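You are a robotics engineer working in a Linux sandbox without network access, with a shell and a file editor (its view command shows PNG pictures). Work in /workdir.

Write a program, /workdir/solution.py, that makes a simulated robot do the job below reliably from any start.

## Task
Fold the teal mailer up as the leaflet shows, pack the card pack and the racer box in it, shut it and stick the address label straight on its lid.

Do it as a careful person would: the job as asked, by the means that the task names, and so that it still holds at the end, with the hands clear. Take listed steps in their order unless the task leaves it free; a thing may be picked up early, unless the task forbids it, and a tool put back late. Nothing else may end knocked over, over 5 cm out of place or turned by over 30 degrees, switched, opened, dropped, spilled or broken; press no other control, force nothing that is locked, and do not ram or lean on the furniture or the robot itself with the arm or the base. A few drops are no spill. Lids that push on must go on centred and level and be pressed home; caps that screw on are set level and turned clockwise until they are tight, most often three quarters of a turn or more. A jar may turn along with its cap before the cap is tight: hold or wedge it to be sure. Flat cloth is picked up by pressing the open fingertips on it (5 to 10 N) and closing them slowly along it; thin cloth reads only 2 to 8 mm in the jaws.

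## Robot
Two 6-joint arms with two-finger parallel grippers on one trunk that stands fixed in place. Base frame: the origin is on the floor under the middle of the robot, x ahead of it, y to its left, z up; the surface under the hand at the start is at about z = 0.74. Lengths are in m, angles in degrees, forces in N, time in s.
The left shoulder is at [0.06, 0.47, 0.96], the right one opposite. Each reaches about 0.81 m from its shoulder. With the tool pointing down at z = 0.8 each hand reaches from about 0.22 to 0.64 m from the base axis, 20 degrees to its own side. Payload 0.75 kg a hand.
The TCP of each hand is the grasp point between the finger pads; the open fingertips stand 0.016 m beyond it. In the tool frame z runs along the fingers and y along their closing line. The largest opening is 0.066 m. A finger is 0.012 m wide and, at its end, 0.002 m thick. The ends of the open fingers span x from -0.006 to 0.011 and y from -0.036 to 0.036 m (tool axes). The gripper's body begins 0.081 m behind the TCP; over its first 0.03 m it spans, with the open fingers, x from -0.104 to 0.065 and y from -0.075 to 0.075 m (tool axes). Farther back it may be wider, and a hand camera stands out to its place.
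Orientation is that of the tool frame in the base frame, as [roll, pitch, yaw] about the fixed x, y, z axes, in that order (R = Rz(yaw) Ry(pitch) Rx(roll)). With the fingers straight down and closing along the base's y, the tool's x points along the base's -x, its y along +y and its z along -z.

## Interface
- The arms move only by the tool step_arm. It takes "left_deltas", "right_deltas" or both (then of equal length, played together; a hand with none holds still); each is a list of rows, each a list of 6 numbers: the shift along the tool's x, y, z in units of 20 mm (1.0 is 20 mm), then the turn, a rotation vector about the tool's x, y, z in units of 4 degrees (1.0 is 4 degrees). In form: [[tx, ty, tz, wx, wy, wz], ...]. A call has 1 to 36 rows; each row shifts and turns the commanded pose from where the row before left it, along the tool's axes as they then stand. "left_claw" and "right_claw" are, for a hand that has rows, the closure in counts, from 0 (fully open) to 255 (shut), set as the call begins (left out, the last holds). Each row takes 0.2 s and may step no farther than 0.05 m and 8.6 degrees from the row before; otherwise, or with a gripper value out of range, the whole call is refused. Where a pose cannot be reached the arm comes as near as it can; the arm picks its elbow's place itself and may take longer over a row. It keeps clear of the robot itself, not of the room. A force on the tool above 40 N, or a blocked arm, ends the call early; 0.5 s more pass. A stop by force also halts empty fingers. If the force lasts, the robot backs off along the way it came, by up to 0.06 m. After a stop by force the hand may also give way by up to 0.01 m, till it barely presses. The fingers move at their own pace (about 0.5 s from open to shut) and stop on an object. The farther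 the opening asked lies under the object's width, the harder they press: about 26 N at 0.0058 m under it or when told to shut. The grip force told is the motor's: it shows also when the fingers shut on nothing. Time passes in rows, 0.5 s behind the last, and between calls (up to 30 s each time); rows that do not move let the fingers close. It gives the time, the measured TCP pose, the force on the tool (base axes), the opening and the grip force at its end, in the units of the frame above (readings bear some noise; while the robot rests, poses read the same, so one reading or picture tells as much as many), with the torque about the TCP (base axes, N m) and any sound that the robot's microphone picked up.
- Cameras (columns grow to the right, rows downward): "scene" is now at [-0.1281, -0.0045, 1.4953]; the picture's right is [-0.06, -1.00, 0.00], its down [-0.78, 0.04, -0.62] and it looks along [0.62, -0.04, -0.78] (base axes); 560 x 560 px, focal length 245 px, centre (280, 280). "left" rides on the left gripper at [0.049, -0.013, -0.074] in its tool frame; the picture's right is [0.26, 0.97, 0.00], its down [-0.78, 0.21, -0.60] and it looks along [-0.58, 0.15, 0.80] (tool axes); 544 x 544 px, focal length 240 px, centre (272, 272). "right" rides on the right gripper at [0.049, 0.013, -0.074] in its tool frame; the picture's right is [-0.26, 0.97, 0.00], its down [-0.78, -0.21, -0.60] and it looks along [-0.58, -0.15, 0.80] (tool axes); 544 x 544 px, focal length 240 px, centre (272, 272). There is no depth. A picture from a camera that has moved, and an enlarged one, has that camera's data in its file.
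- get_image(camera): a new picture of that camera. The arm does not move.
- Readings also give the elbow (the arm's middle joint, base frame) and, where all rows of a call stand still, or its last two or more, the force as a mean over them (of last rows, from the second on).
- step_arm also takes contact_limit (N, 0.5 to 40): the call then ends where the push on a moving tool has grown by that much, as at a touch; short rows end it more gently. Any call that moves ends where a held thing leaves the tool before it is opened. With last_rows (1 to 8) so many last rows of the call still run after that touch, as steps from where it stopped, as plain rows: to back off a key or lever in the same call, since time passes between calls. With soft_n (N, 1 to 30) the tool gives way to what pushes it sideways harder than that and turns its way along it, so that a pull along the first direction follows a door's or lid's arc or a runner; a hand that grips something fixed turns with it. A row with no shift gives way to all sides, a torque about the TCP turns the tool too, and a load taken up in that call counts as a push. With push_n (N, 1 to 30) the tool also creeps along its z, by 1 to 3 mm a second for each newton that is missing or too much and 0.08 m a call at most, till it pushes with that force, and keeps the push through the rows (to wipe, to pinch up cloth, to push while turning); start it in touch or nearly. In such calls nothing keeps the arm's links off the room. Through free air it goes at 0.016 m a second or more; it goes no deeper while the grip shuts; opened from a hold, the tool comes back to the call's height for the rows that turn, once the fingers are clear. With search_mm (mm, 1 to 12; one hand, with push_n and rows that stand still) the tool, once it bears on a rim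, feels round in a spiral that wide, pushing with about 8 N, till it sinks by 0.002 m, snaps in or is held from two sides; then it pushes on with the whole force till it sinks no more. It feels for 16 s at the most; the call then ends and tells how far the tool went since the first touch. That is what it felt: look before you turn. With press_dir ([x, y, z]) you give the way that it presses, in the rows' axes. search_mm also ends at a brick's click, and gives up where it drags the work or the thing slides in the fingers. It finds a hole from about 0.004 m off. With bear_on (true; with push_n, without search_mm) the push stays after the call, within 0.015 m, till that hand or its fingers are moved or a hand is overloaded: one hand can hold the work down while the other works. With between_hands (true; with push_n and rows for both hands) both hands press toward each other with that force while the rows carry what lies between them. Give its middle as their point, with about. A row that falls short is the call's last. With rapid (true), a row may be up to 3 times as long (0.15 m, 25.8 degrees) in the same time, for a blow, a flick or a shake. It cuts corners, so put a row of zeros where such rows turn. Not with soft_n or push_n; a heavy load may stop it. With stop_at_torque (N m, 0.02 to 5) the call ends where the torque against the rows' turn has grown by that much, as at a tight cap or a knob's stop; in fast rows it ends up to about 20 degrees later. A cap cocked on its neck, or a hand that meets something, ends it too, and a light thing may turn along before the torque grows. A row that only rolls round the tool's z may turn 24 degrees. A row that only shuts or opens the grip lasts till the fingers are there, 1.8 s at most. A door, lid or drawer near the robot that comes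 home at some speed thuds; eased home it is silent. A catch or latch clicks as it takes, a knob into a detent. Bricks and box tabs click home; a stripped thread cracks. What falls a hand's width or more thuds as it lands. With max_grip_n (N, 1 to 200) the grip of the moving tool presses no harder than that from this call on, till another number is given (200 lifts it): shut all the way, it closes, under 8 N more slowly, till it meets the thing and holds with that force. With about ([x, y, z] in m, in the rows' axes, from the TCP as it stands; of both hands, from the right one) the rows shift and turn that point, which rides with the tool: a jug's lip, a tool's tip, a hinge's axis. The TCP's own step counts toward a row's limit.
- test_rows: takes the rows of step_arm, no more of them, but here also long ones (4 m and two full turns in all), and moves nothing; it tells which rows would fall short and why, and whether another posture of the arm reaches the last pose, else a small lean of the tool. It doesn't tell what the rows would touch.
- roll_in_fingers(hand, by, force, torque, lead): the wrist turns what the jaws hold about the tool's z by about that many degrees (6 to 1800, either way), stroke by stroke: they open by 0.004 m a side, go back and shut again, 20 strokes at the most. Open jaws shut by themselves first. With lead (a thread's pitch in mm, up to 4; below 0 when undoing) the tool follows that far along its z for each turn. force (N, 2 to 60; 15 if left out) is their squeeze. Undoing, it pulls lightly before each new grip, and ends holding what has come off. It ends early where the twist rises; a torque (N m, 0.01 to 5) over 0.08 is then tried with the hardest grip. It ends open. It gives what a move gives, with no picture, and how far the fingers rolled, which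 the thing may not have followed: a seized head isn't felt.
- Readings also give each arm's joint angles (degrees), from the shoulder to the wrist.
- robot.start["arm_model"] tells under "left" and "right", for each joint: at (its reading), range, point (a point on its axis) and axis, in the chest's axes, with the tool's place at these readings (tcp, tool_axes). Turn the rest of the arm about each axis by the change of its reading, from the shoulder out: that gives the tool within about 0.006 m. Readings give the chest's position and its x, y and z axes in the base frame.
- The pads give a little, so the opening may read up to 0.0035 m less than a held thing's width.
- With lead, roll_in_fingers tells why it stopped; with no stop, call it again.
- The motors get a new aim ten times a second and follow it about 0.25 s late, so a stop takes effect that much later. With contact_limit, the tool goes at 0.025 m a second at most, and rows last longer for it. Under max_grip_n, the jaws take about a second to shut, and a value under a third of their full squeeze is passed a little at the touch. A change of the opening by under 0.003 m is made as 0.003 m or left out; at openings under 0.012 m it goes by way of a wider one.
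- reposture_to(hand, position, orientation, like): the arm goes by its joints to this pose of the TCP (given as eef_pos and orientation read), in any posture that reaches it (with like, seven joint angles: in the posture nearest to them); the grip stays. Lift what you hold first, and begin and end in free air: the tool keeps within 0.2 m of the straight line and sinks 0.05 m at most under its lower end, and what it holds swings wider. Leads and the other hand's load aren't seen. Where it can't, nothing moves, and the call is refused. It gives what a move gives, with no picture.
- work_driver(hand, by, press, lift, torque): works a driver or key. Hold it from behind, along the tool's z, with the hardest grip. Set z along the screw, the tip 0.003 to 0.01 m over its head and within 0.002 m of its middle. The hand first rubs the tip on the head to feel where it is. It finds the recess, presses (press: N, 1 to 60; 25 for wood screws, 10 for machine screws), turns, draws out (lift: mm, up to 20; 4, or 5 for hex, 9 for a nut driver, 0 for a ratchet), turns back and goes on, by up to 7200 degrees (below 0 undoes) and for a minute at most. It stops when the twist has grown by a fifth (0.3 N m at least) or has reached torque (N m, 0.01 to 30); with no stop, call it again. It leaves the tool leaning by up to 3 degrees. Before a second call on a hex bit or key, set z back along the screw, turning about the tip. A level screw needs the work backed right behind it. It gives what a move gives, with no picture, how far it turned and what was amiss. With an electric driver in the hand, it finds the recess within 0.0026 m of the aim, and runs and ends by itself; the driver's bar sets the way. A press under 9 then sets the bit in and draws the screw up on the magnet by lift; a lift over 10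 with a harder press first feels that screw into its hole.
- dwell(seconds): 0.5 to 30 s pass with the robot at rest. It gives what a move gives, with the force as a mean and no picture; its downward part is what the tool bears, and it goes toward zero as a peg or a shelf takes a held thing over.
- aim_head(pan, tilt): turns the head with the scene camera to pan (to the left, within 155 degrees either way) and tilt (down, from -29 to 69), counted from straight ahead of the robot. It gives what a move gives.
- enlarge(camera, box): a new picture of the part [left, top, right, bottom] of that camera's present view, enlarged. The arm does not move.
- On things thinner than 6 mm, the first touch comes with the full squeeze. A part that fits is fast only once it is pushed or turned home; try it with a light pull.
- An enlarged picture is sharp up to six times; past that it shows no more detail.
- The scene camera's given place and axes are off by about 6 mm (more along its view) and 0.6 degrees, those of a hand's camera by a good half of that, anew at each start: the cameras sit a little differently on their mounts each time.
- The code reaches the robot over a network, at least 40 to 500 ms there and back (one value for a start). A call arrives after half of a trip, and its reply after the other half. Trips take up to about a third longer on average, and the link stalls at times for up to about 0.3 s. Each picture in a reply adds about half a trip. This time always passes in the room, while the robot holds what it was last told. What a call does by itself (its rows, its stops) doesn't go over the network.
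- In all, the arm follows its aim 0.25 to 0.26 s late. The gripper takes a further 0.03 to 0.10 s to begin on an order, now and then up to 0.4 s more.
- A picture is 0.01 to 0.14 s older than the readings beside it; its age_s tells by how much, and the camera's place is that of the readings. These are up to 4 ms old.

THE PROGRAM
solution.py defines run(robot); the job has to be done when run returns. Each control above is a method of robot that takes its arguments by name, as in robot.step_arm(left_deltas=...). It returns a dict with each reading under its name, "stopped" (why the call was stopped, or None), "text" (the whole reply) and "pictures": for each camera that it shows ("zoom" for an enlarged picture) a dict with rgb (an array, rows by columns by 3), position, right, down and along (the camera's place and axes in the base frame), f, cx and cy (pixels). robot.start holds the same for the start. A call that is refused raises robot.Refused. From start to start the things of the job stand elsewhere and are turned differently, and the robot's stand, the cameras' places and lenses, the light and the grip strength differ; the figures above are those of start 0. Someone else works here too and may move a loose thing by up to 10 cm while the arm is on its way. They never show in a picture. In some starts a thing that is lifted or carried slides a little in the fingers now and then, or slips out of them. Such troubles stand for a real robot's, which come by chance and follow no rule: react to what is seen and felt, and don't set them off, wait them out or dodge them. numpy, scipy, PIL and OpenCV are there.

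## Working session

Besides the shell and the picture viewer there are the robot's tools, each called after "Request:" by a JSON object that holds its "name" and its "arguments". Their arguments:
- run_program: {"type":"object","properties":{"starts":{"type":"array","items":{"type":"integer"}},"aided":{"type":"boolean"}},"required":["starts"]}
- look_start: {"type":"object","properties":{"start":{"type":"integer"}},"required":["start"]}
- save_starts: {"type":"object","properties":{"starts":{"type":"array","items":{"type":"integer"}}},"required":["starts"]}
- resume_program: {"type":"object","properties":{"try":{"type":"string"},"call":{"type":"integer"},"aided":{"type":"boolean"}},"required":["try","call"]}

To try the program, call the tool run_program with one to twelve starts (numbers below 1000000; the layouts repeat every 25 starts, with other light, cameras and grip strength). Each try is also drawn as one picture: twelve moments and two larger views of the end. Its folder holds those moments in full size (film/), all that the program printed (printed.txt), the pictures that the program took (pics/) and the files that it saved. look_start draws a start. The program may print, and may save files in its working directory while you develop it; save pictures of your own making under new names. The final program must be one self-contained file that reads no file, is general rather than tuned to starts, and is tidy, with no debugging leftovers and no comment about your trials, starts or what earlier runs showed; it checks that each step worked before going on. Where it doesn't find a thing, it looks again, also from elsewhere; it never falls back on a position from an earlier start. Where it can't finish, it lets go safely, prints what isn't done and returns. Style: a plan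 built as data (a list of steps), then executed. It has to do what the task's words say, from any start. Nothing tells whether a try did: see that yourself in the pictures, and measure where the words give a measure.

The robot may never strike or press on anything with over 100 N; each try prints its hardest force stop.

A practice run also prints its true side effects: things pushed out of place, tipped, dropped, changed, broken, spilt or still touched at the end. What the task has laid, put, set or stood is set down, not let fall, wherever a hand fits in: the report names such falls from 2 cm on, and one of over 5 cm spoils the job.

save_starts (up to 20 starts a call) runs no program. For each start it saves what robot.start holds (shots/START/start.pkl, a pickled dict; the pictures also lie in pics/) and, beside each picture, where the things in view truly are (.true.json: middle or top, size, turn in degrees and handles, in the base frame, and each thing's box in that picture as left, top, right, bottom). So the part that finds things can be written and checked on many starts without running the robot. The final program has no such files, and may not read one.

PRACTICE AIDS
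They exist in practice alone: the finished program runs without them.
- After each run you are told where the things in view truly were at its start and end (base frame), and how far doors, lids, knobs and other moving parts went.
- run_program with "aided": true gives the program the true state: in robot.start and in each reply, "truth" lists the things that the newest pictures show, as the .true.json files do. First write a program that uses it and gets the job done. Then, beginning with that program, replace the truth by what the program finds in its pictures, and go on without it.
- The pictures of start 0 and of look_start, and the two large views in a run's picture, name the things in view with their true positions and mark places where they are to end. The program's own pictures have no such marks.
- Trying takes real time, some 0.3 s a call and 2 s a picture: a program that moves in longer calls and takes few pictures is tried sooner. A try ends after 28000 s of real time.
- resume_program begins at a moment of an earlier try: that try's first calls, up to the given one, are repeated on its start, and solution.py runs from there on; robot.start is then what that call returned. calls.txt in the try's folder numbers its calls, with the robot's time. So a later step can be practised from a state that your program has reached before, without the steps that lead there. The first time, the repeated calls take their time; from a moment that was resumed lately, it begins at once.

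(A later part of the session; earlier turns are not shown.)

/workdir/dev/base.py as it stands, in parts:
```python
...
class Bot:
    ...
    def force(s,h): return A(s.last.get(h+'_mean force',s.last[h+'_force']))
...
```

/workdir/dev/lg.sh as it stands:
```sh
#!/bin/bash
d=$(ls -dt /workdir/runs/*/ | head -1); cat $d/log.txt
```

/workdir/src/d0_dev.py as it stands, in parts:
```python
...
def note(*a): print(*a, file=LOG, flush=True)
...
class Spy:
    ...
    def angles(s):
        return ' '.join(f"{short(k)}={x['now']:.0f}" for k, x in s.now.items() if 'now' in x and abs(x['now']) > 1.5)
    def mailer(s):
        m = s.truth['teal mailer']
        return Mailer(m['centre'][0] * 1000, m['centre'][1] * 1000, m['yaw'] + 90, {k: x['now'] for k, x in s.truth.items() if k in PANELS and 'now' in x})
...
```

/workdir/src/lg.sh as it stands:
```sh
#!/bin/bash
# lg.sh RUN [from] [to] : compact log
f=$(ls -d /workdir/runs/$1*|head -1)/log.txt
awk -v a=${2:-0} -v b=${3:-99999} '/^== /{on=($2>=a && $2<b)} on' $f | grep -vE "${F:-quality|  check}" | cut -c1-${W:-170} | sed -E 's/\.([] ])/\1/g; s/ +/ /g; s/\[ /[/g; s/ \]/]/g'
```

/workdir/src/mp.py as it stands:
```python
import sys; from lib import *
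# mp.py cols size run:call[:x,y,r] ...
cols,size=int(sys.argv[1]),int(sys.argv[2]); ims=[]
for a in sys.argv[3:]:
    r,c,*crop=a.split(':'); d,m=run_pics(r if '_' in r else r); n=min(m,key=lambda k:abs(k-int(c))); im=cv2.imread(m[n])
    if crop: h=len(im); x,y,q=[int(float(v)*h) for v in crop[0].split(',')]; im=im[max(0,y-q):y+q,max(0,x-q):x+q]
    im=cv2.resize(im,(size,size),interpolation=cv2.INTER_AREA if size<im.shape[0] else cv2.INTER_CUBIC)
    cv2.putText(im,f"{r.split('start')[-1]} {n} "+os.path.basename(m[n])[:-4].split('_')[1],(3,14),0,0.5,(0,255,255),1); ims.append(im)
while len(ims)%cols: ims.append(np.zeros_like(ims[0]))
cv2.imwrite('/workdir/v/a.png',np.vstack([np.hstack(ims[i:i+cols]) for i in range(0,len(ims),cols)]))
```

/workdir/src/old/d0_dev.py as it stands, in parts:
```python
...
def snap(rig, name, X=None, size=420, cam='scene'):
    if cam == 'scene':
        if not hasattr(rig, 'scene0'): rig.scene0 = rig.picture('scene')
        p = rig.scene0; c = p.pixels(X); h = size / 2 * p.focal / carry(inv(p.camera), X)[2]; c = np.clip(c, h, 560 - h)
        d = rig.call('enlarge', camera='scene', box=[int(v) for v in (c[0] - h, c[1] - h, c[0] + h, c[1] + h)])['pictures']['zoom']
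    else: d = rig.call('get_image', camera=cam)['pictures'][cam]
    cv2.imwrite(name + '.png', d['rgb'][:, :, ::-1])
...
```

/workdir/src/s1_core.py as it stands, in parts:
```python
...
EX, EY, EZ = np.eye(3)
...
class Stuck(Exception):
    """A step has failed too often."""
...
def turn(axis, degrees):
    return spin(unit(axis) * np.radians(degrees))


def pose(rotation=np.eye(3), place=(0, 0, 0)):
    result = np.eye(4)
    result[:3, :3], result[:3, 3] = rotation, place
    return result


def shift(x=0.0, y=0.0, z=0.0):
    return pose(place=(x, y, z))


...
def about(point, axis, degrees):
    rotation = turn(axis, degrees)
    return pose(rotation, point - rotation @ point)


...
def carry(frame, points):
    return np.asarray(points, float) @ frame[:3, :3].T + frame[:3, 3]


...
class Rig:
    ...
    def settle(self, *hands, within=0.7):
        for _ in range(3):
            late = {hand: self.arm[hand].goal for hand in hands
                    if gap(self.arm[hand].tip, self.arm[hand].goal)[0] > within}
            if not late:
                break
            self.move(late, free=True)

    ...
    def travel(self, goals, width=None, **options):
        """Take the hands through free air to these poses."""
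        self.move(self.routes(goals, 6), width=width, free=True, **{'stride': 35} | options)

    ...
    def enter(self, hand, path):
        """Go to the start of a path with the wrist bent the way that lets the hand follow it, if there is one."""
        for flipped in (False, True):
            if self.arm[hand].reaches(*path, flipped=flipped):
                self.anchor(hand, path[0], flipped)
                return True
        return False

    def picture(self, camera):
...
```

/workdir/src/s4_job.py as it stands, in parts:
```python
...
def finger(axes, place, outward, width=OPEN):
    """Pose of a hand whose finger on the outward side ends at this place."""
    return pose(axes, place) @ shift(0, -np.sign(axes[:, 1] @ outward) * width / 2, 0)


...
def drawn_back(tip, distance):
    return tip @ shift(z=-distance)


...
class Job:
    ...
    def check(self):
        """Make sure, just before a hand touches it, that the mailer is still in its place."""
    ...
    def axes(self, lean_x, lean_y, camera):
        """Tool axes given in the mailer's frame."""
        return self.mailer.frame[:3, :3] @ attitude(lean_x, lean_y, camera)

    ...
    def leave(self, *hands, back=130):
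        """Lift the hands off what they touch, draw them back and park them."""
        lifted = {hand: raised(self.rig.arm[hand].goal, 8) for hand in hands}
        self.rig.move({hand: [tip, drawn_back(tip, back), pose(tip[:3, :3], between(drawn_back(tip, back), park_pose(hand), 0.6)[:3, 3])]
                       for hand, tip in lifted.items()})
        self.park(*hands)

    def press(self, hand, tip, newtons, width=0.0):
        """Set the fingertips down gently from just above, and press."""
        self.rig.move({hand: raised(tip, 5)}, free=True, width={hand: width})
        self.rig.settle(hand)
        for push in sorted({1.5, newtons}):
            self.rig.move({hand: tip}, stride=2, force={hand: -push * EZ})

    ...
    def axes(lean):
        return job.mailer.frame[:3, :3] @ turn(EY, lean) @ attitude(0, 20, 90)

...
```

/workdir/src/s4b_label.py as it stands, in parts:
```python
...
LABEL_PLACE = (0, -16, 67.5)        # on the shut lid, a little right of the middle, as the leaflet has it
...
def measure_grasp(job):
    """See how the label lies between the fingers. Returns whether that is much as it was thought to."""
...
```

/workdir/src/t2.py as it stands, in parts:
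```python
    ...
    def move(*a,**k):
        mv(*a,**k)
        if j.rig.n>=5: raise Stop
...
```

View /workdir/v/a.png

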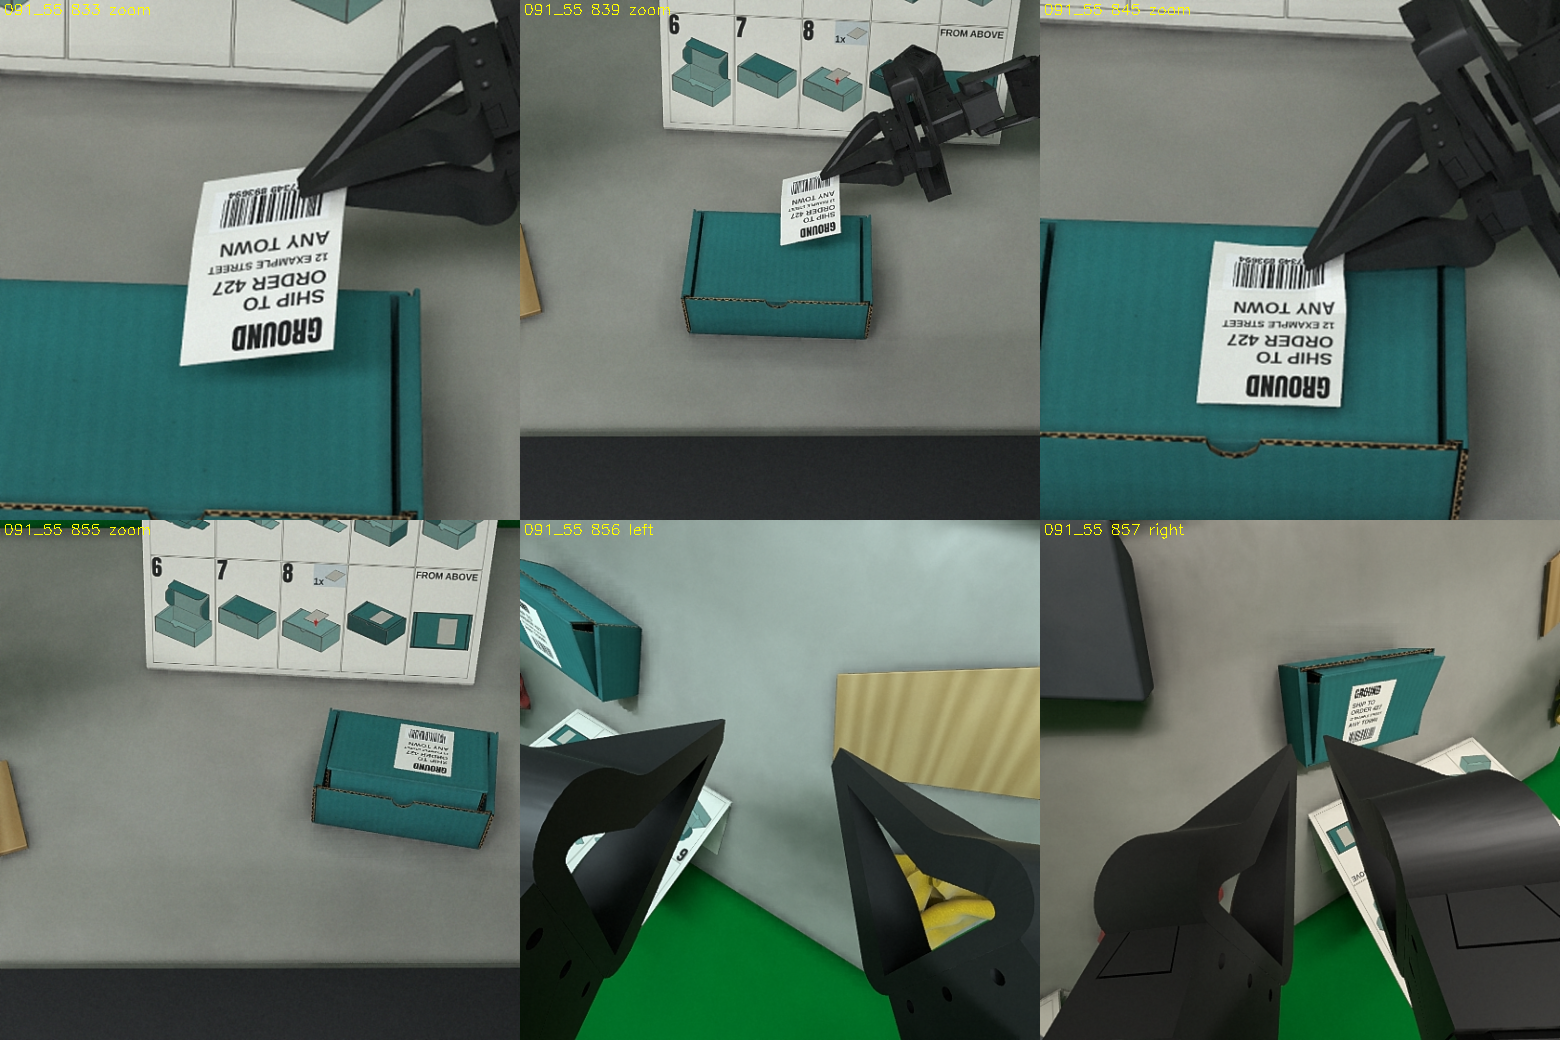

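```bash
cd /workdir/src; cat mk.py; cat ed.py; sed -n 150,491p s1_core.py
```

```text
#!/usr/bin/env python3
# mk.py [extra code or file] [run call]  -> solution.py
import sys,glob,base64,pickle,py_compile,os
os.chdir('/workdir/src')
s=''.join(open(f).read() for f in sorted(glob.glob('s[0-9]*.py')))+open('d0_dev.py').read()
if len(sys.argv)>2:
    d=sorted(glob.glob(f'/workdir/runs/{sys.argv[2]}*'))[0]; b=open(f'{d}/ck_{sys.argv[3]}.pkl','rb').read()
    s+=f"import base64\nCK=base64.b64decode({base64.b64encode(b)!r})\n"; print('resume',os.path.basename(d),'call',pickle.loads(b)[1])
else: s+="CK=None\n"
x=sys.argv[1] if len(sys.argv)>1 else ''
open('/workdir/solution.py','w').write(s+(open(x).read() if x.endswith('.py') else x+'\n')); py_compile.compile('/workdir/solution.py',doraise=True); print('built')
def sub(f,a,b,n=1):
    s=open(f).read(); assert s.count(a)>=1,(f,a); open(f,'w').write(s.replace(a,b) if n==0 else s.replace(a,b,n))
def cut(f,a,b,new):
    s=open(f).read(); i=s.index(a); j=s.index(b,i) if b else len(s); open(f,'w').write(s[:i]+new+s[j:])
        self.zero = np.radians(model['at'][self.JOINTS])
        self.limits = np.radians(model['range'][self.JOINTS])
        self.points = (model['point'][self.JOINTS] + chest) * 1000
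        self.axes = np.array([unit(axis) for axis in model['axis'][self.JOINTS]])
        self.tool = pose(Rotation.from_matrix(model['tool_axes'].T).as_matrix(), (model['tcp'] + chest) * 1000)
        self.base, self.offsets = np.eye(4), np.zeros(6)
        self.extra_sag, self.extra_play = np.zeros(6), np.zeros(6)
        self.read(start)
        self.mount = self.told_mount = inv(self.told) @ Picture(start['pictures'][name]).camera
        self.asked = OPEN
        self.restart()

    def chain(self, q):
        """Tool pose and Jacobian at these joint angles."""
        frame, axes, points = np.eye(4), [], []
        for axis, point, angle in zip(self.axes, self.points, q - self.zero):
            axes.append(frame[:3, :3] @ axis)
            points.append(carry(frame, point))
            rotation = spin(axis * angle)
            frame = frame @ pose(rotation, point - rotation @ point)
        frame = frame @ self.tool
        return frame, np.vstack([np.cross(axes, frame[:3, 3] - np.array(points)).T, np.transpose(axes)])

    def solve(self, target, q):
        """Joint angles near q that give this tool pose, and what they miss it by."""
        weights = vec(1, 1, 1, 200, 200, 200)
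        for _ in range(60):
            frame, jacobian = self.chain(q)
            error = np.r_[target[:3, 3] - frame[:3, 3], rotvec_of(target @ inv(frame))] * weights
            if norm(error) < 0.01:
                break
            jacobian = jacobian * weights[:, None]
            step = jacobian.T @ np.linalg.solve(jacobian @ jacobian.T + 10 * np.eye(6), error)
            q = q + step / max(1, np.abs(step).max() / 0.3)
        return q, norm(error)

    def true_tool(self, q):
        return self.base @ self.chain(q + self.offsets)[0]

    @property
    def tip(self):
        return self.true_tool(self.q) @ TIP

    @property
    def flipped(self):
        return self.q[4] < 0

    def joints_for(self, tip, near=None, flipped=False):
        """Motor angles that bring the fingertips to this pose: near the given ones, or with the wrist bent this way."""
        q, miss = self.solve(inv(self.base) @ tip @ inv(TIP), self.EASY if near is None else near + self.offsets)
        if near is None:
            q = wrap(q, 2 * np.pi)
            if (q[4] < 0) != flipped:
                q = self.solve(inv(self.base) @ tip @ inv(TIP),
                               wrap(q * vec(1, 1, 1, 1, -1, 1) + vec(0, 0, 0, np.pi, 0, np.pi), 2 * np.pi))[0]
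        q = q - self.offsets
        if miss > 1 or np.minimum(q - self.limits[:, 0], self.limits[:, 1] - q).min() < np.radians(1):
            raise Setback(f'the {self.name} hand cannot reach {tip[:3, 3].round()}')
        return q

    def halfway(self, q):
        """The posture between the present one and q in which the tool is on its straight way."""
        middle, place = (self.q + q) / 2, (self.chain(self.q)[0] + self.chain(q)[0])[:3, 3] / 2
        for _ in range(20):
            frame, jacobian = self.chain(middle)
            middle[:3] += 0.3 * np.linalg.solve(jacobian[:3, :3], place - frame[:3, 3])
        return middle

    def reaches(self, *path, flipped=False):
        q = None
        try:
            for tip in path:
                q = self.joints_for(tip, q, flipped)
        except Setback:
            return False
        return True

    def read(self, reply):
        reading = {key[len(self.name) + 1:]: value for key, value in reply.items() if key.startswith(self.name + '_')}
        rotation = Rotation.from_euler('xyz', reading['orientation'], degrees=True).as_matrix()
        self.told = pose(rotation, vec(*reading['eef_pos']) * 1000)
        self.q = self.solve(self.told, np.radians(reading['joint angles'])[self.JOINTS])[0]
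        self.force = vec(*reading.get('mean force', reading['force']))
        self.width = reading['width'] * 1000

    def restart(self, command=None):
        """Take the present place as the goal. After a stop the robot does so too, and makes up for the arm's weight."""
        self.command = self.told if command is None else command
        self.bias = self.lag(self.q)[0] * (command is None)
        self.aim = self.solve(self.command, self.q)[0] + self.bias
        self.goal, self.push, self.synced = self.tip, np.zeros(3), command is not None

    def command_for(self, aim):
        return self.chain(aim - self.bias)[0]

    def lag(self, q):
        """By how much the joints hang under their aims, and by how much more friction holds them back."""
        frame, jacobian = self.chain(q)
        lever = (jacobian[2] - 120 * np.cross(jacobian[3:].T, frame[:3, 2])[:, 2]) / 1000
        return (np.radians(self.SAG * lever) + self.extra_sag,
                np.radians(self.PLAY + 1.6 * np.abs(lever)) + self.extra_play)

    def aims_along(self, path, force):
        """Motor aims that lead the fingertips along the path in spite of friction, pushing with this force."""
        sag, play = self.lag(self.q)
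        drag = np.clip((self.aim - self.q - sag) / play, -1, 1)
        q, aims, self.run = self.q, [], np.zeros(6)
        for tip in path:
            step = self.joints_for(tip, q) - q
            q = q + step
            self.run = np.where(step * self.run < 0, step, self.run + step)
            drag = np.clip(drag + step / np.radians(0.04), -1, 1)
            sag, play = self.lag(q)
            aims.append(q + sag + play * drag + self.chain(q)[1][:3].T @ force / self.STIFFNESS)
        return aims

    def learn_lag(self):
        """After a move through free air, note by how much each joint has stayed behind its aim."""
        sag, play = self.lag(self.q)
        way = np.sign(self.run) * (np.abs(self.run) > np.radians(0.08))
        surprise = np.clip(self.aim - self.q - sag - play * way, -0.01, 0.01) * np.abs(way)
        self.extra_sag = np.clip(self.extra_sag + 0.4 * surprise, -0.02, 0.02)
        self.extra_play = np.clip(self.extra_play + 0.06 * surprise * way, -0.001, 0.004)


class Rig:
    """Both arms and the cameras, moved by true fingertip poses."""

    def __init__(self, robot):
        self.robot = robot
        self.arm = {hand: Arm(hand, robot.start) for hand in HANDS}
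        self.head, self.view, self.clicks, self.stopped = np.eye(4), None, 0, []

    def call(self, control, **arguments):
        try:
            reply = getattr(self.robot, control)(**arguments)
        except self.robot.Refused as refusal:
            raise Setback(f'{control} was refused: {refusal}')
        if 'left_eef_pos' in reply:
            for arm in self.arm.values():
                arm.read(reply)
        self.clicks += str(reply.get('heard')).count('click')
        return reply

    @staticmethod
    def in_step(starts, goals, stride, twist):
        """Cut the hands' ways through their goals into equally many short pieces."""
        ways = {hand: [starts[hand]] for hand in goals}
        for i in range(max(map(len, goals.values()))):
            ends = {hand: (ways[hand][-1], goals[hand][min(i, len(goals[hand]) - 1)]) for hand in goals}
            count = max(pieces(*pair, stride, twist) for pair in ends.values())
            for hand, pair in ends.items():
                ways[hand] += [between(*pair, (k + 1) / count) for k in range(count)]
        return ways

    def move(self, goals, stride=25.0, width=None, force=None, free=False, rest=1, carrying=False, **options):
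        """Lead the fingertips straight through their goals, a stride in each fifth of a second.

        goals, width and force are given by hand; free says that the move ends in free air. Unless something is
        being carried, the move goes on when card slips out of the fingers.
        """
        goals = {hand: goal if isinstance(goal, list) else [goal] for hand, goal in goals.items()}
        pushes = {hand: (force or {}).get(hand, np.zeros(3)) if hand in goals else arm.push for hand, arm in self.arm.items()}
        waiting = {hand: arm.goal for hand, arm in self.arm.items() if hand not in goals}
        ways = self.in_step({hand: self.arm[hand].goal for hand in goals}, goals, stride, 6.5)
        aims = {hand: self.arm[hand].aims_along(way[1:], pushes[hand]) for hand, way in ways.items()}
        joints = np.hstack([[self.arm[hand].aim, *aims[hand]] for hand in goals])
        joints = np.vstack([np.linspace(a, b, int(np.degrees(np.abs(b - a).max()) / 10) + 2)[1:]
                            for a, b in zip(joints, joints[1:])])
        commands = self.in_step({hand: self.arm[hand].command for hand in goals},
                                {hand: [self.arm[hand].command_for(aim) for aim in joints[:, 6 * i:6 * i + 6]]
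                                 for i, hand in enumerate(goals)}, 49, 8.4)
        try:
            self.play({hand: way + way[-1:] * rest for hand, way in commands.items()}, width or {}, options)
        except Slip:
            if carrying:
                raise
            if waiting:
                self.move(waiting, force=pushes)
            reached = np.argmin([sum(sum(gap(way[i], self.arm[hand].tip)) for hand, way in ways.items())
                                 for i in range(max(map(len, ways.values())) - 1)])
            return self.move({hand: way[reached + 1:] for hand, way in ways.items()}, stride, width, force, free, rest,
                             **options)
        for hand in goals:
            arm = self.arm[hand]
            arm.command, arm.aim, arm.goal, arm.push = commands[hand][-1], aims[hand][-1], ways[hand][-1], pushes[hand]
            if free and arm.synced:
                arm.learn_lag()

    @staticmethod
    def rows(way):
        steps = [inv(a) @ b for a, b in zip(way, way[1:])]
        return [np.r_[step[:3, 3] / 20, np.degrees(rotvec_of(step)) / 4].tolist() for step in steps]

    def allows(self, hand, path):
        """Whether the robot, which keeps clear of its own body, would let the hand travel to this path and along it."""
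        arm = self.arm[hand]
        if not arm.reaches(*path, flipped=arm.flipped):
            return False
        aims = arm.aims_along(self.routes({hand: path[0]}, 20)[hand] + path[1:], np.zeros(3))
        way = [arm.command, *map(arm.command_for, aims)]
        return 'every row is in reach' in self.call('test_rows', **{f'{hand}_deltas': self.rows(way)})['text']

    def play(self, commands, width, options):
        rows = {hand: self.rows(way) for hand, way in commands.items()}
        claws = {f'{hand}_claw': int(round(255 * (1 - opening / OPEN))) for hand, opening in width.items()}
        for hand, opening in width.items():
            self.arm[hand].asked = opening
        for first in range(0, max(map(len, rows.values())), 36):
            deltas = {f'{hand}_deltas': rows[hand][first:first + 36] for hand in rows}
            reply = self.call('step_arm', **deltas, **claws, **options)
            trouble = reply['stopped'] or next((key for key in reply if 'out of reach' in key), None)
            if trouble:
                note('trouble', {hand: (np.degrees(self.arm[hand].q).round(), gap(self.arm[hand].told, commands[hand][min(first + 36, len(commands[hand]) - 1)])) for hand in rows})  # dev
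                self.stopped = list(rows)
                for arm in self.arm.values():
                    arm.restart()
                raise (Slip if 'held thing' in trouble else Setback)(f'a move was stopped: {trouble}')

    def grip(self, hand, width, rest=4, **options):
        self.play({hand: [self.arm[hand].command] * (rest + 1)}, {hand: width}, options)

    def settle(self, *hands, within=0.7):
        for _ in range(3):
            late = {hand: self.arm[hand].goal for hand in hands
                    if gap(self.arm[hand].tip, self.arm[hand].goal)[0] > within}
            if not late:
                break
            self.move(late, free=True)

    def insist(self, hand, push, most, within=2.5):
        """Push harder and harder, up to this many newtons, till the fingertips have got to their goal."""
        arm = self.arm[hand]
        for _ in range(4):
            short = (arm.goal - arm.tip)[:3, 3]
            note('insist', short.round(1), push.round(1))  # dev
            if norm(short) < within:
                break
            jacobian = arm.chain(arm.q)[1][:3]
            push = push + 0.7 * np.linalg.solve(jacobian / arm.STIFFNESS @ jacobian.T, short)
            push = push * min(1, most / norm(push))
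            self.move({hand: arm.goal}, force={hand: push}, rest=2)
        return push

    def routes(self, goals, twist):
        """Straight ways to these poses on which the hands turn as their joints allow, by so many degrees a step."""
        ends = {hand: (self.arm[hand].q, self.arm[hand].joints_for(goal, flipped=self.arm[hand].flipped))
                for hand, goal in goals.items()}
        count = max(int(np.degrees(np.abs(b - a).max()) / twist) + 1 for a, b in ends.values())
        ways = {}
        for hand, (a, b) in ends.items():
            arm, ways[hand] = self.arm[hand], []
            for share in np.linspace(0, 1, count + 1)[1:]:
                place = between(arm.goal, goals[hand], share)[:3, 3]
                ways[hand].append(pose((arm.true_tool(a + share * (b - a)) @ TIP)[:3, :3], place))
        return ways

    def travel(self, goals, width=None, **options):
        """Take the hands through free air to these poses."""
        self.move(self.routes(goals, 6), width=width, free=True, **{'stride': 35} | options)

    def reposture(self, hand, q):
        arm = self.arm[hand]
        tool = arm.chain(q)[0]
        self.call('reposture_to', hand=hand, position=(tool[:3, 3] / 1000).tolist(),
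                  orientation=Rotation.from_matrix(tool[:3, :3]).as_euler('xyz', degrees=True).tolist(),
                  like=np.insert(np.degrees(q), 2, 0).tolist())
        arm.restart(tool)

    def anchor(self, hand, tip, flipped=False):
        """Go to a pose in free air by its absolute place, after which the robot's aim is known exactly.

        A wrist that bends over to its other side would swing the hand far out, so that is done in two halves.
        """
        arm = self.arm[hand]
        q = arm.joints_for(tip, flipped=flipped)
        if flipped != arm.flipped:
            with suppress(Setback):
                self.reposture(hand, arm.halfway(q))
        self.reposture(hand, q)

    def enter(self, hand, path):
        """Go to the start of a path with the wrist bent the way that lets the hand follow it, if there is one."""
        for flipped in (False, True):
            if self.arm[hand].reaches(*path, flipped=flipped):
                self.anchor(hand, path[0], flipped)
                return True
        return False

    def picture(self, camera):
        picture = Picture(self.call('get_image', camera=camera)['pictures'][camera])
        if camera in HANDS:
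            arm = self.arm[camera]
            picture.q, picture.camera = arm.q, arm.true_tool(arm.q) @ arm.mount
        else:
            picture.camera, self.view = picture.camera @ self.head, picture
        return picture

    def close_up(self, point, span):
        """The head's view of this many millimetres round a point."""
        size = len(self.view.rgb)
        half = min(span * self.view.focal / carry(inv(self.view.camera), point)[2], size) / 2
        middle = np.clip(self.view.pixels(point), half, size - half)
        box = np.r_[middle - half, middle + half].astype(int).tolist()
        picture = Picture(self.call('enlarge', camera='scene', box=box)['pictures']['zoom'])
        picture.camera = self.view.camera
        return picture

    def correct_head(self, camera):
        self.head, self.view.camera = self.head @ inv(self.view.camera) @ camera, camera


class Picture:
    """A picture with the pose and lens of its camera."""

    def __init__(self, data):
        self.rgb = np.asarray(data['rgb'], np.float32)
        self.focal, self.centre = data['f'], vec(data['cx'], data['cy'])
        axes = np.column_stack([data['right'], data['down'], data['along']])
        self.camera = pose(Rotation.from_matrix(axes).as_matrix(), vec(*data['position']) * 1000)
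        smooth = cv2.GaussianBlur(self.rgb, (0, 0), 0.6)
        red, green, blue = smooth.transpose(2, 0, 1)
        self.hsv = cv2.cvtColor(smooth, cv2.COLOR_RGB2HSV).transpose(2, 0, 1)
        self.light = green
        self.teal = (np.minimum(green, 1.3 * blue) + np.minimum(blue, 1.3 * green)) / 2 - red
        self.tint = (np.minimum(green, blue) - red) / (np.maximum(green, blue) + 15)
        card = (self.tint > 0.25).astype(np.uint8)
        self.dim = 0.55 * np.percentile(green, 85)
        plain = (np.maximum(red, green) > self.dim) & (self.tint < 0.12)
        self.evidence = (card * 1.0 - plain * (1 - cv2.dilate(card, np.ones((7, 7)))))[::2, ::2]

    def pixels(self, points, camera=None):
        local = carry(inv(self.camera if camera is None else camera), points)
        return local[..., :2] / np.maximum(local[..., 2:], 1.0) * self.focal + self.centre

    def rays(self, pixels):
        flat = (np.asarray(pixels) - self.centre) / self.focal
        return np.concatenate([flat, np.ones_like(flat[..., :1])], -1) @ self.camera[:3, :3].T

    @staticmethod
    def sample(layer, pixels, outside=np.nan):
        return map_coordinates(layer, [pixels[..., 1] - 0.5, pixels[..., 0] - 0.5], order=1, cval=outside)
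```

```bash
cd /workdir/src; cat > /tmp/x.py <<'EOF'
SNAP[0]=True; MOST[0]=1
def lay_label(job):
    rig, home = job.rig, job.mailer.frame @ pose(turn(EZ, 2 * job.pinch.side - 1), LABEL_PLACE)
    def tilted(angle, y=0.0, z=0.0):
        return home @ shift(0, y, z) @ about(29.5 * EY, EX, -angle) @ job.grasp
    def tell(what):
        job.snap('right'); a = rig.arm['right']; b = rig.arm['left']
        note('   ', what, 'R lag', (a.goal - a.tip)[:3, 3].round(1), 'w', a.width, 'L lag', (b.goal - b.tip)[:3, 3].round(1), 'F', b.force.round(), rig.robot.angles(), rig.robot.mailer().place.round())
    rig.enter('right', [tilted(35, z=120), tilted(20, y=-15, z=70), tilted(35), tilted(30, y=-35, z=-14)])
    for _ in range(4):
        rig.move({'right': tilted(20, y=-15, z=70)}, free=True)
        rig.settle('right')
        if measure_grasp(job):
            break
    job.check()
    rig.move({'right': tilted(35, z=10)}, free=True)
    rig.settle('right')
    low = tilted(30, y=-3.5, z=-14)
    rig.move({'right': [tilted(35), low]}, stride=3)
    job.snap('right')
    job.grasp = None
    thumb = pose(job.axes(0, 27, 90), carry(home, (0, 19, 1)))
    rig.travel({'left': drawn_back(thumb, 70)}, {'left': 50})
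    job.press('left', thumb, 7, 50)
    tell('thumb')
    opened = finger(low[:3, :3], low[:3, 3], -EZ, 14)
    rig.move({'right': opened}, width={'right': 14}, rest=3)
    tell('opened')
    rig.move({'right': shift(*-30 * home[:3, 1]) @ opened}, stride=4)
    tell('slid')
    rig.picture('right'); rig.picture('left')
    for y in (40, 50, 60, 75):
        rig.move({'right': shift(*-y * home[:3, 1]) @ opened}, stride=4)
        tell(y)
    job.leave('right', 'left', back=60)
    tell('left')
    raise Stuck('enough')
EOF
python3 mk.py /tmp/x.py 091_start55 829
```

```text
resume 091_start55 call 829
built
```

Request:
{"name": "resume_program", "arguments": {"try": "091_start55", "call": 829, "aided": true}}

```text
start 55: the program ran to its end; ended at 1465 s after 44 calls; force stops 0; side effects: none; picture: runs/092_start55/film.png
truly, at the start (base frame, m): teal mailer middle [0.348, -0.025, 0.741], turned -57.0 degrees; card pack middle [0.404, 0.353, 0.758], turned 23.0 degrees; teal mailer inside top [0.352, -0.023, 0.743], turned -57.0 degrees; racer box middle [0.36, 0.475, 0.76], turned 16.0 degrees; address label middle [0.227, -0.384, 0.815], turned -113.0 degrees; label feeder middle [0.265, -0.4, 0.777], turned -113.0 degrees; teal mailer left back ear middle [0.359, 0.119, 0.741], turned to 0.0 degrees (shut 90.0, open 0.0); teal mailer left lid wing middle [0.438, 0.161, 0.741], turned to 0.0 degrees (shut 90.0, open 0.0); teal mailer left inner wall middle [0.24, 0.14, 0.741], turned to 0.0 degrees (shut 90.0, open 0.0); teal mailer left wall top middle [0.26, 0.11, 0.741], turned to 0.0 degrees (shut 90.0, open 0.0); teal mailer left outer wall middle [0.279, 0.081, 0.741], turned to -0.0 degrees (shut 90.0, open 0.0); order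 board middle [0.38, 0.419, 0.744], turned 20.0 degrees; red t-shirt middle [0.653, -0.541, 0.772], its own corners (two of the hem, then the upper outer ends) [[0.574, -0.545, 0.741], [0.646, -0.537, 0.741], [0.702, -0.639, 0.741], [0.598, -0.464, 0.741]], the middle of its top edge [0.737, -0.564, 0.745], 20% lying open; teal mailer lid middle [0.496, 0.072, 0.741], turned to -0.0 degrees (shut 90.0, open 0.0); teal mailer back wall middle [0.423, 0.024, 0.741], turned to -0.0 degrees (shut 90.0, open 0.0); teal mailer left front ear middle [0.212, 0.023, 0.741], turned to -0.0 degrees (shut 90.0, open 0.0)
truly, at the end (base frame, m): address label middle [0.397, -0.001, 0.806], turned 87.0 degrees; label feeder middle [0.265, -0.4, 0.777], turned -113.0 degrees; teal mailer left wall top middle [0.397, 0.105, 0.806], turned to 90.6 degrees (shut 90.0, open 0.0); order board middle [0.38, 0.419, 0.744], turned 20.0 degrees; teal mailer left outer wall middle [0.397, 0.109, 0.774], turned to 89.6 degrees (shut 90.0, open 0.0); teal mailer right wall top middle [0.39, -0.075, 0.807], turned to 88.9 degrees (shut 90.0, open 0.0); teal mailer left inner wall middle [0.397, 0.101, 0.774], turned to 88.7 degrees (shut 90.0, open 0.0); teal mailer right outer wall middle [0.389, -0.078, 0.774], turned to 89.6 degrees (shut 90.0, open 0.0); teal mailer right lid wing middle [0.391, -0.067, 0.78], turned to 89.1 degrees (shut 90.0, open 0.0); teal mailer right inner wall middle [0.39, -0.071, 0.775], turned to 90.5 degrees (shut 90.0, open 0.0); teal mailer lid middle [0.394, 0.015, 0.804], turned to 91.4 degrees (shut 90.0, open 0.0); teal mailer front wall middle [0.337, 0.018, 0.774], turned to 89.4 degrees (shut 90.0, open 0.0); teal mailer tuck flap middle [0.34, 0.017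, 0.773], turned to 88.2 degrees (shut 90.0, open 0.0); teal mailer back wall middle [0.449, 0.013, 0.774], turned to 91.0 degrees (shut 90.0, open 0.0); yellow towel middle [0.654, 0.525, 0.763], its own corners [[0.556, 0.478, 0.743], [0.681, 0.507, 0.743], [0.724, 0.611, 0.743], [0.516, 0.535, 0.743]], 26% lying open; red t-shirt middle [0.653, -0.541, 0.772], its own corners (two of the hem, then the upper outer ends) [[0.574, -0.545, 0.741], [0.646, -0.537, 0.741], [0.702, -0.639, 0.741], [0.598, -0.464, 0.741]], the middle of its top edge [0.737, -0.564, 0.745], 20% lying open
truly, parts that move: teal mailer left back ear turns from 90 (shut) to 0 (open) degrees: 0 at the start, -46.2 to 151.1 on the way, 89.5 at the end; teal mailer left lid wing turns from 90 (shut) to 0 (open) degrees: 0 at the start, -0.4 to 157.2 on the way, 89.5 at the end; teal mailer left inner wall turns from 90 (shut) to 0 (open) degrees: 0 at the start, 0 to 108.7 on the way, 88.7 at the end; teal mailer left wall top turns from 90 (shut) to 0 (open) degrees: 0 at the start, 0 to 99.5 on the way, 90.6 at the end; teal mailer left outer wall turns from 90 (shut) to 0 (open) degrees: -0 at the start, -0.1 to 90.4 on the way, 89.6 at the end; teal mailer lid turns from 90 (shut) to 0 (open) degrees: -0 at the start, -2.2 to 91.5 on the way, 91.4 at the end; teal mailer back wall turns from 90 (shut) to 0 (open) degrees: -0 at the start, -0.2 to 154.1 on the way, 91 at the end; teal mailer left front ear turns from 90 (shut) to 0 (open) degrees: -0 at the start, -41.3 to 149.1 on the way, 89.5 at the end
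```

```bash
cd /workdir/src; F="quality" W=260 ./lg.sh 092 ; python3 mp.py 4 400 092_55:850 092_55:852 092_55:854 092_55:855 092_55:856 092_55:858 092_55:860 092_55:862 092_55:864 2>&1 | tail -3
```

```text
== 830 t1412 r1638 lay the label on the lid #0.0
 thing 834 addre [396 -16 888] -5 err [-1.8 2.2 3.9] 4.0 0.85 [0.3 -0.24 0.01] [-0.35 -4.95 -5.99]
 thing 839 addre [395 -15 887] -2 err [-2.2 2 3.5] 1.0 0.85 [-1.09 0.02 0] [0.54 0.33 -0.68]
 check 0.9 0.1 75 71
 snap 846 [0.396, 0.001, 0.813] 86.0 6 [430 -12 812] [1 2 4]
 snap 854 [0.397, 0.0, 0.812] 87.0 6 [430 -13 811] [-0 0 4]
 thumb R lag [-0.5 0.5 0.1] w 0.3 L lag [-0.7 0.6 -2.3] F [3 -4 17] l=92 bw=91 rwt=89 rbe=90 rw=89 riw=90 tf=88 fw=89 row=90 lwt=91 lw=90 [394 15 -2]
 snap 856 [0.397, 0.0, 0.813] 87.0 11 [431 -9 817] [-0 -0 -5]
 opened R lag [-0.1 0.7 -0.3] w 14.3 L lag [-0.1 -0.1 -0.8] F [2 -2 17] l=91 bw=91 rwt=89 tf=88 rbe=90 rw=89 fw=89 riw=90 lwt=91 row=90 lw=90 [394 15 -2]
 snap 858 [0.397, -0.001, 0.809] 87.0 7 [429 -37 817] [10 8 -6]
 slid R lag [0.6 -1.4 -0.1] w 14.3 L lag [-0 -0 -0.8] F [3 -2 16] l=91 rwt=89 rbe=90 rw=89 riw=90 row=90 tf=88 fw=89 bw=91 lwt=91 lw=90 [394 15 -2]
 snap 862 [0.397, -0.001, 0.809] 87.0 7 [429 -48 817] [11 7 -7]
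 40 R lag [0.2 -0.5 0] w 14.3 L lag [-0 -0 -0.8] F [2 -2 16] l=91 rwt=89 rbe=90 rw=89 riw=90 row=90 tf=88 fw=89 bw=91 lwt=91 lw=90 [394 15 -2]
 snap 864 [0.397, -0.001, 0.809] 87.0 7 [429 -58 817] [11 7 -8]
 50 R lag [0.7 -0.8 0.1] w 14.3 L lag [-0 -0 -0.8] F [2 -1 16] l=91 rwt=89 rbe=90 rw=89 riw=90 row=90 tf=88 fw=89 bw=91 lwt=91 lw=90 [394 15 -2]
 snap 866 [0.397, -0.001, 0.809] 87.0 7 [429 -68 817] [10 8 -8]
 60 R lag [-0.2 -0.4 -0.2] w 14.3 L lag [-0 -0 -0.8] F [2 -1 17] l=91 rwt=89 rbe=90 rw=89 row=90 riw=90 tf=88 fw=89 bw=91 lwt=91 lw=90 [394 15 -2]
 snap 868 [0.397, -0.001, 0.808] 87.0 7 [429 -84 816] [9 5 -8]
 75 R lag [-0.2 0.1 1.1] w 14.3 L lag [-0.1 -0 -0.8] F [1 -0 16] l=91 rwt=89 rbe=90 rw=89 row=90 riw=90 tf=88 fw=89 bw=91 lwt=91 lw=90 [394 15 -2]
 snap 871 [0.397, -0.001, 0.806] 87.0 2 [370 -290 960] [10 3 1]
 left R lag [0.3 0.2 0.2] w 14.3 L lag [0.2 -0.3 -0.9] F [8 -3 -2] lwt=91 low=90 lfe=90 rwt=89 lw=90 liw=89 lbe=90 row=90 rfe=90 [393 15 -2]
GAVE UP enough
```

```bash
cd /workdir/src; cat mp.py; ls /workdir/runs/092*/pics; python3 mp.py 4 400 092_55:854 092_55:856 092_55:858 092_55:859 092_55:860 092_55:862 092_55:864 092_55:868 2>&1 | tail -3
```

```text
import sys; from lib import *
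# mp.py cols size run:call[:x,y,r] ...
cols,size=int(sys.argv[1]),int(sys.argv[2]); ims=[]
for a in sys.argv[3:]:
    r,c,*crop=a.split(':'); d,m=run_pics(r if '_' in r else r); n=min(m,key=lambda k:abs(k-int(c))); im=cv2.imread(m[n])
    if crop: h=len(im); x,y,q=[int(float(v)*h) for v in crop[0].split(',')]; im=im[max(0,y-q):y+q,max(0,x-q):x+q]
    im=cv2.resize(im,(size,size),interpolation=cv2.INTER_AREA if size<im.shape[0] else cv2.INTER_CUBIC)
    cv2.putText(im,f"{r.split('start')[-1]} {n} "+os.path.basename(m[n])[:-4].split('_')[1],(3,14),0,0.5,(0,255,255),1); ims.append(im)
while len(ims)%cols: ims.append(np.zeros_like(ims[0]))
cv2.imwrite('/workdir/v/a.png',np.vstack([np.hstack(ims[i:i+cols]) for i in range(0,len(ims),cols)]))
890_zoom.json
890_zoom.png
894_zoom.json
894_zoom.png
899_zoom.json
899_zoom.png
900_zoom.json
900_zoom.png
906_zoom.json
906_zoom.png
915_zoom.json
915_zoom.png
917_zoom.json
917_zoom.png
919_zoom.json
919_zoom.png
920_right.json
920_right.png
921_left.json
921_left.png
923_zoom.json
923_zoom.png
925_zoom.json
925_zoom.png
927_zoom.json
927_zoom.png
929_zoom.json
929_zoom.png
932_zoom.json
932_zoom.png
```

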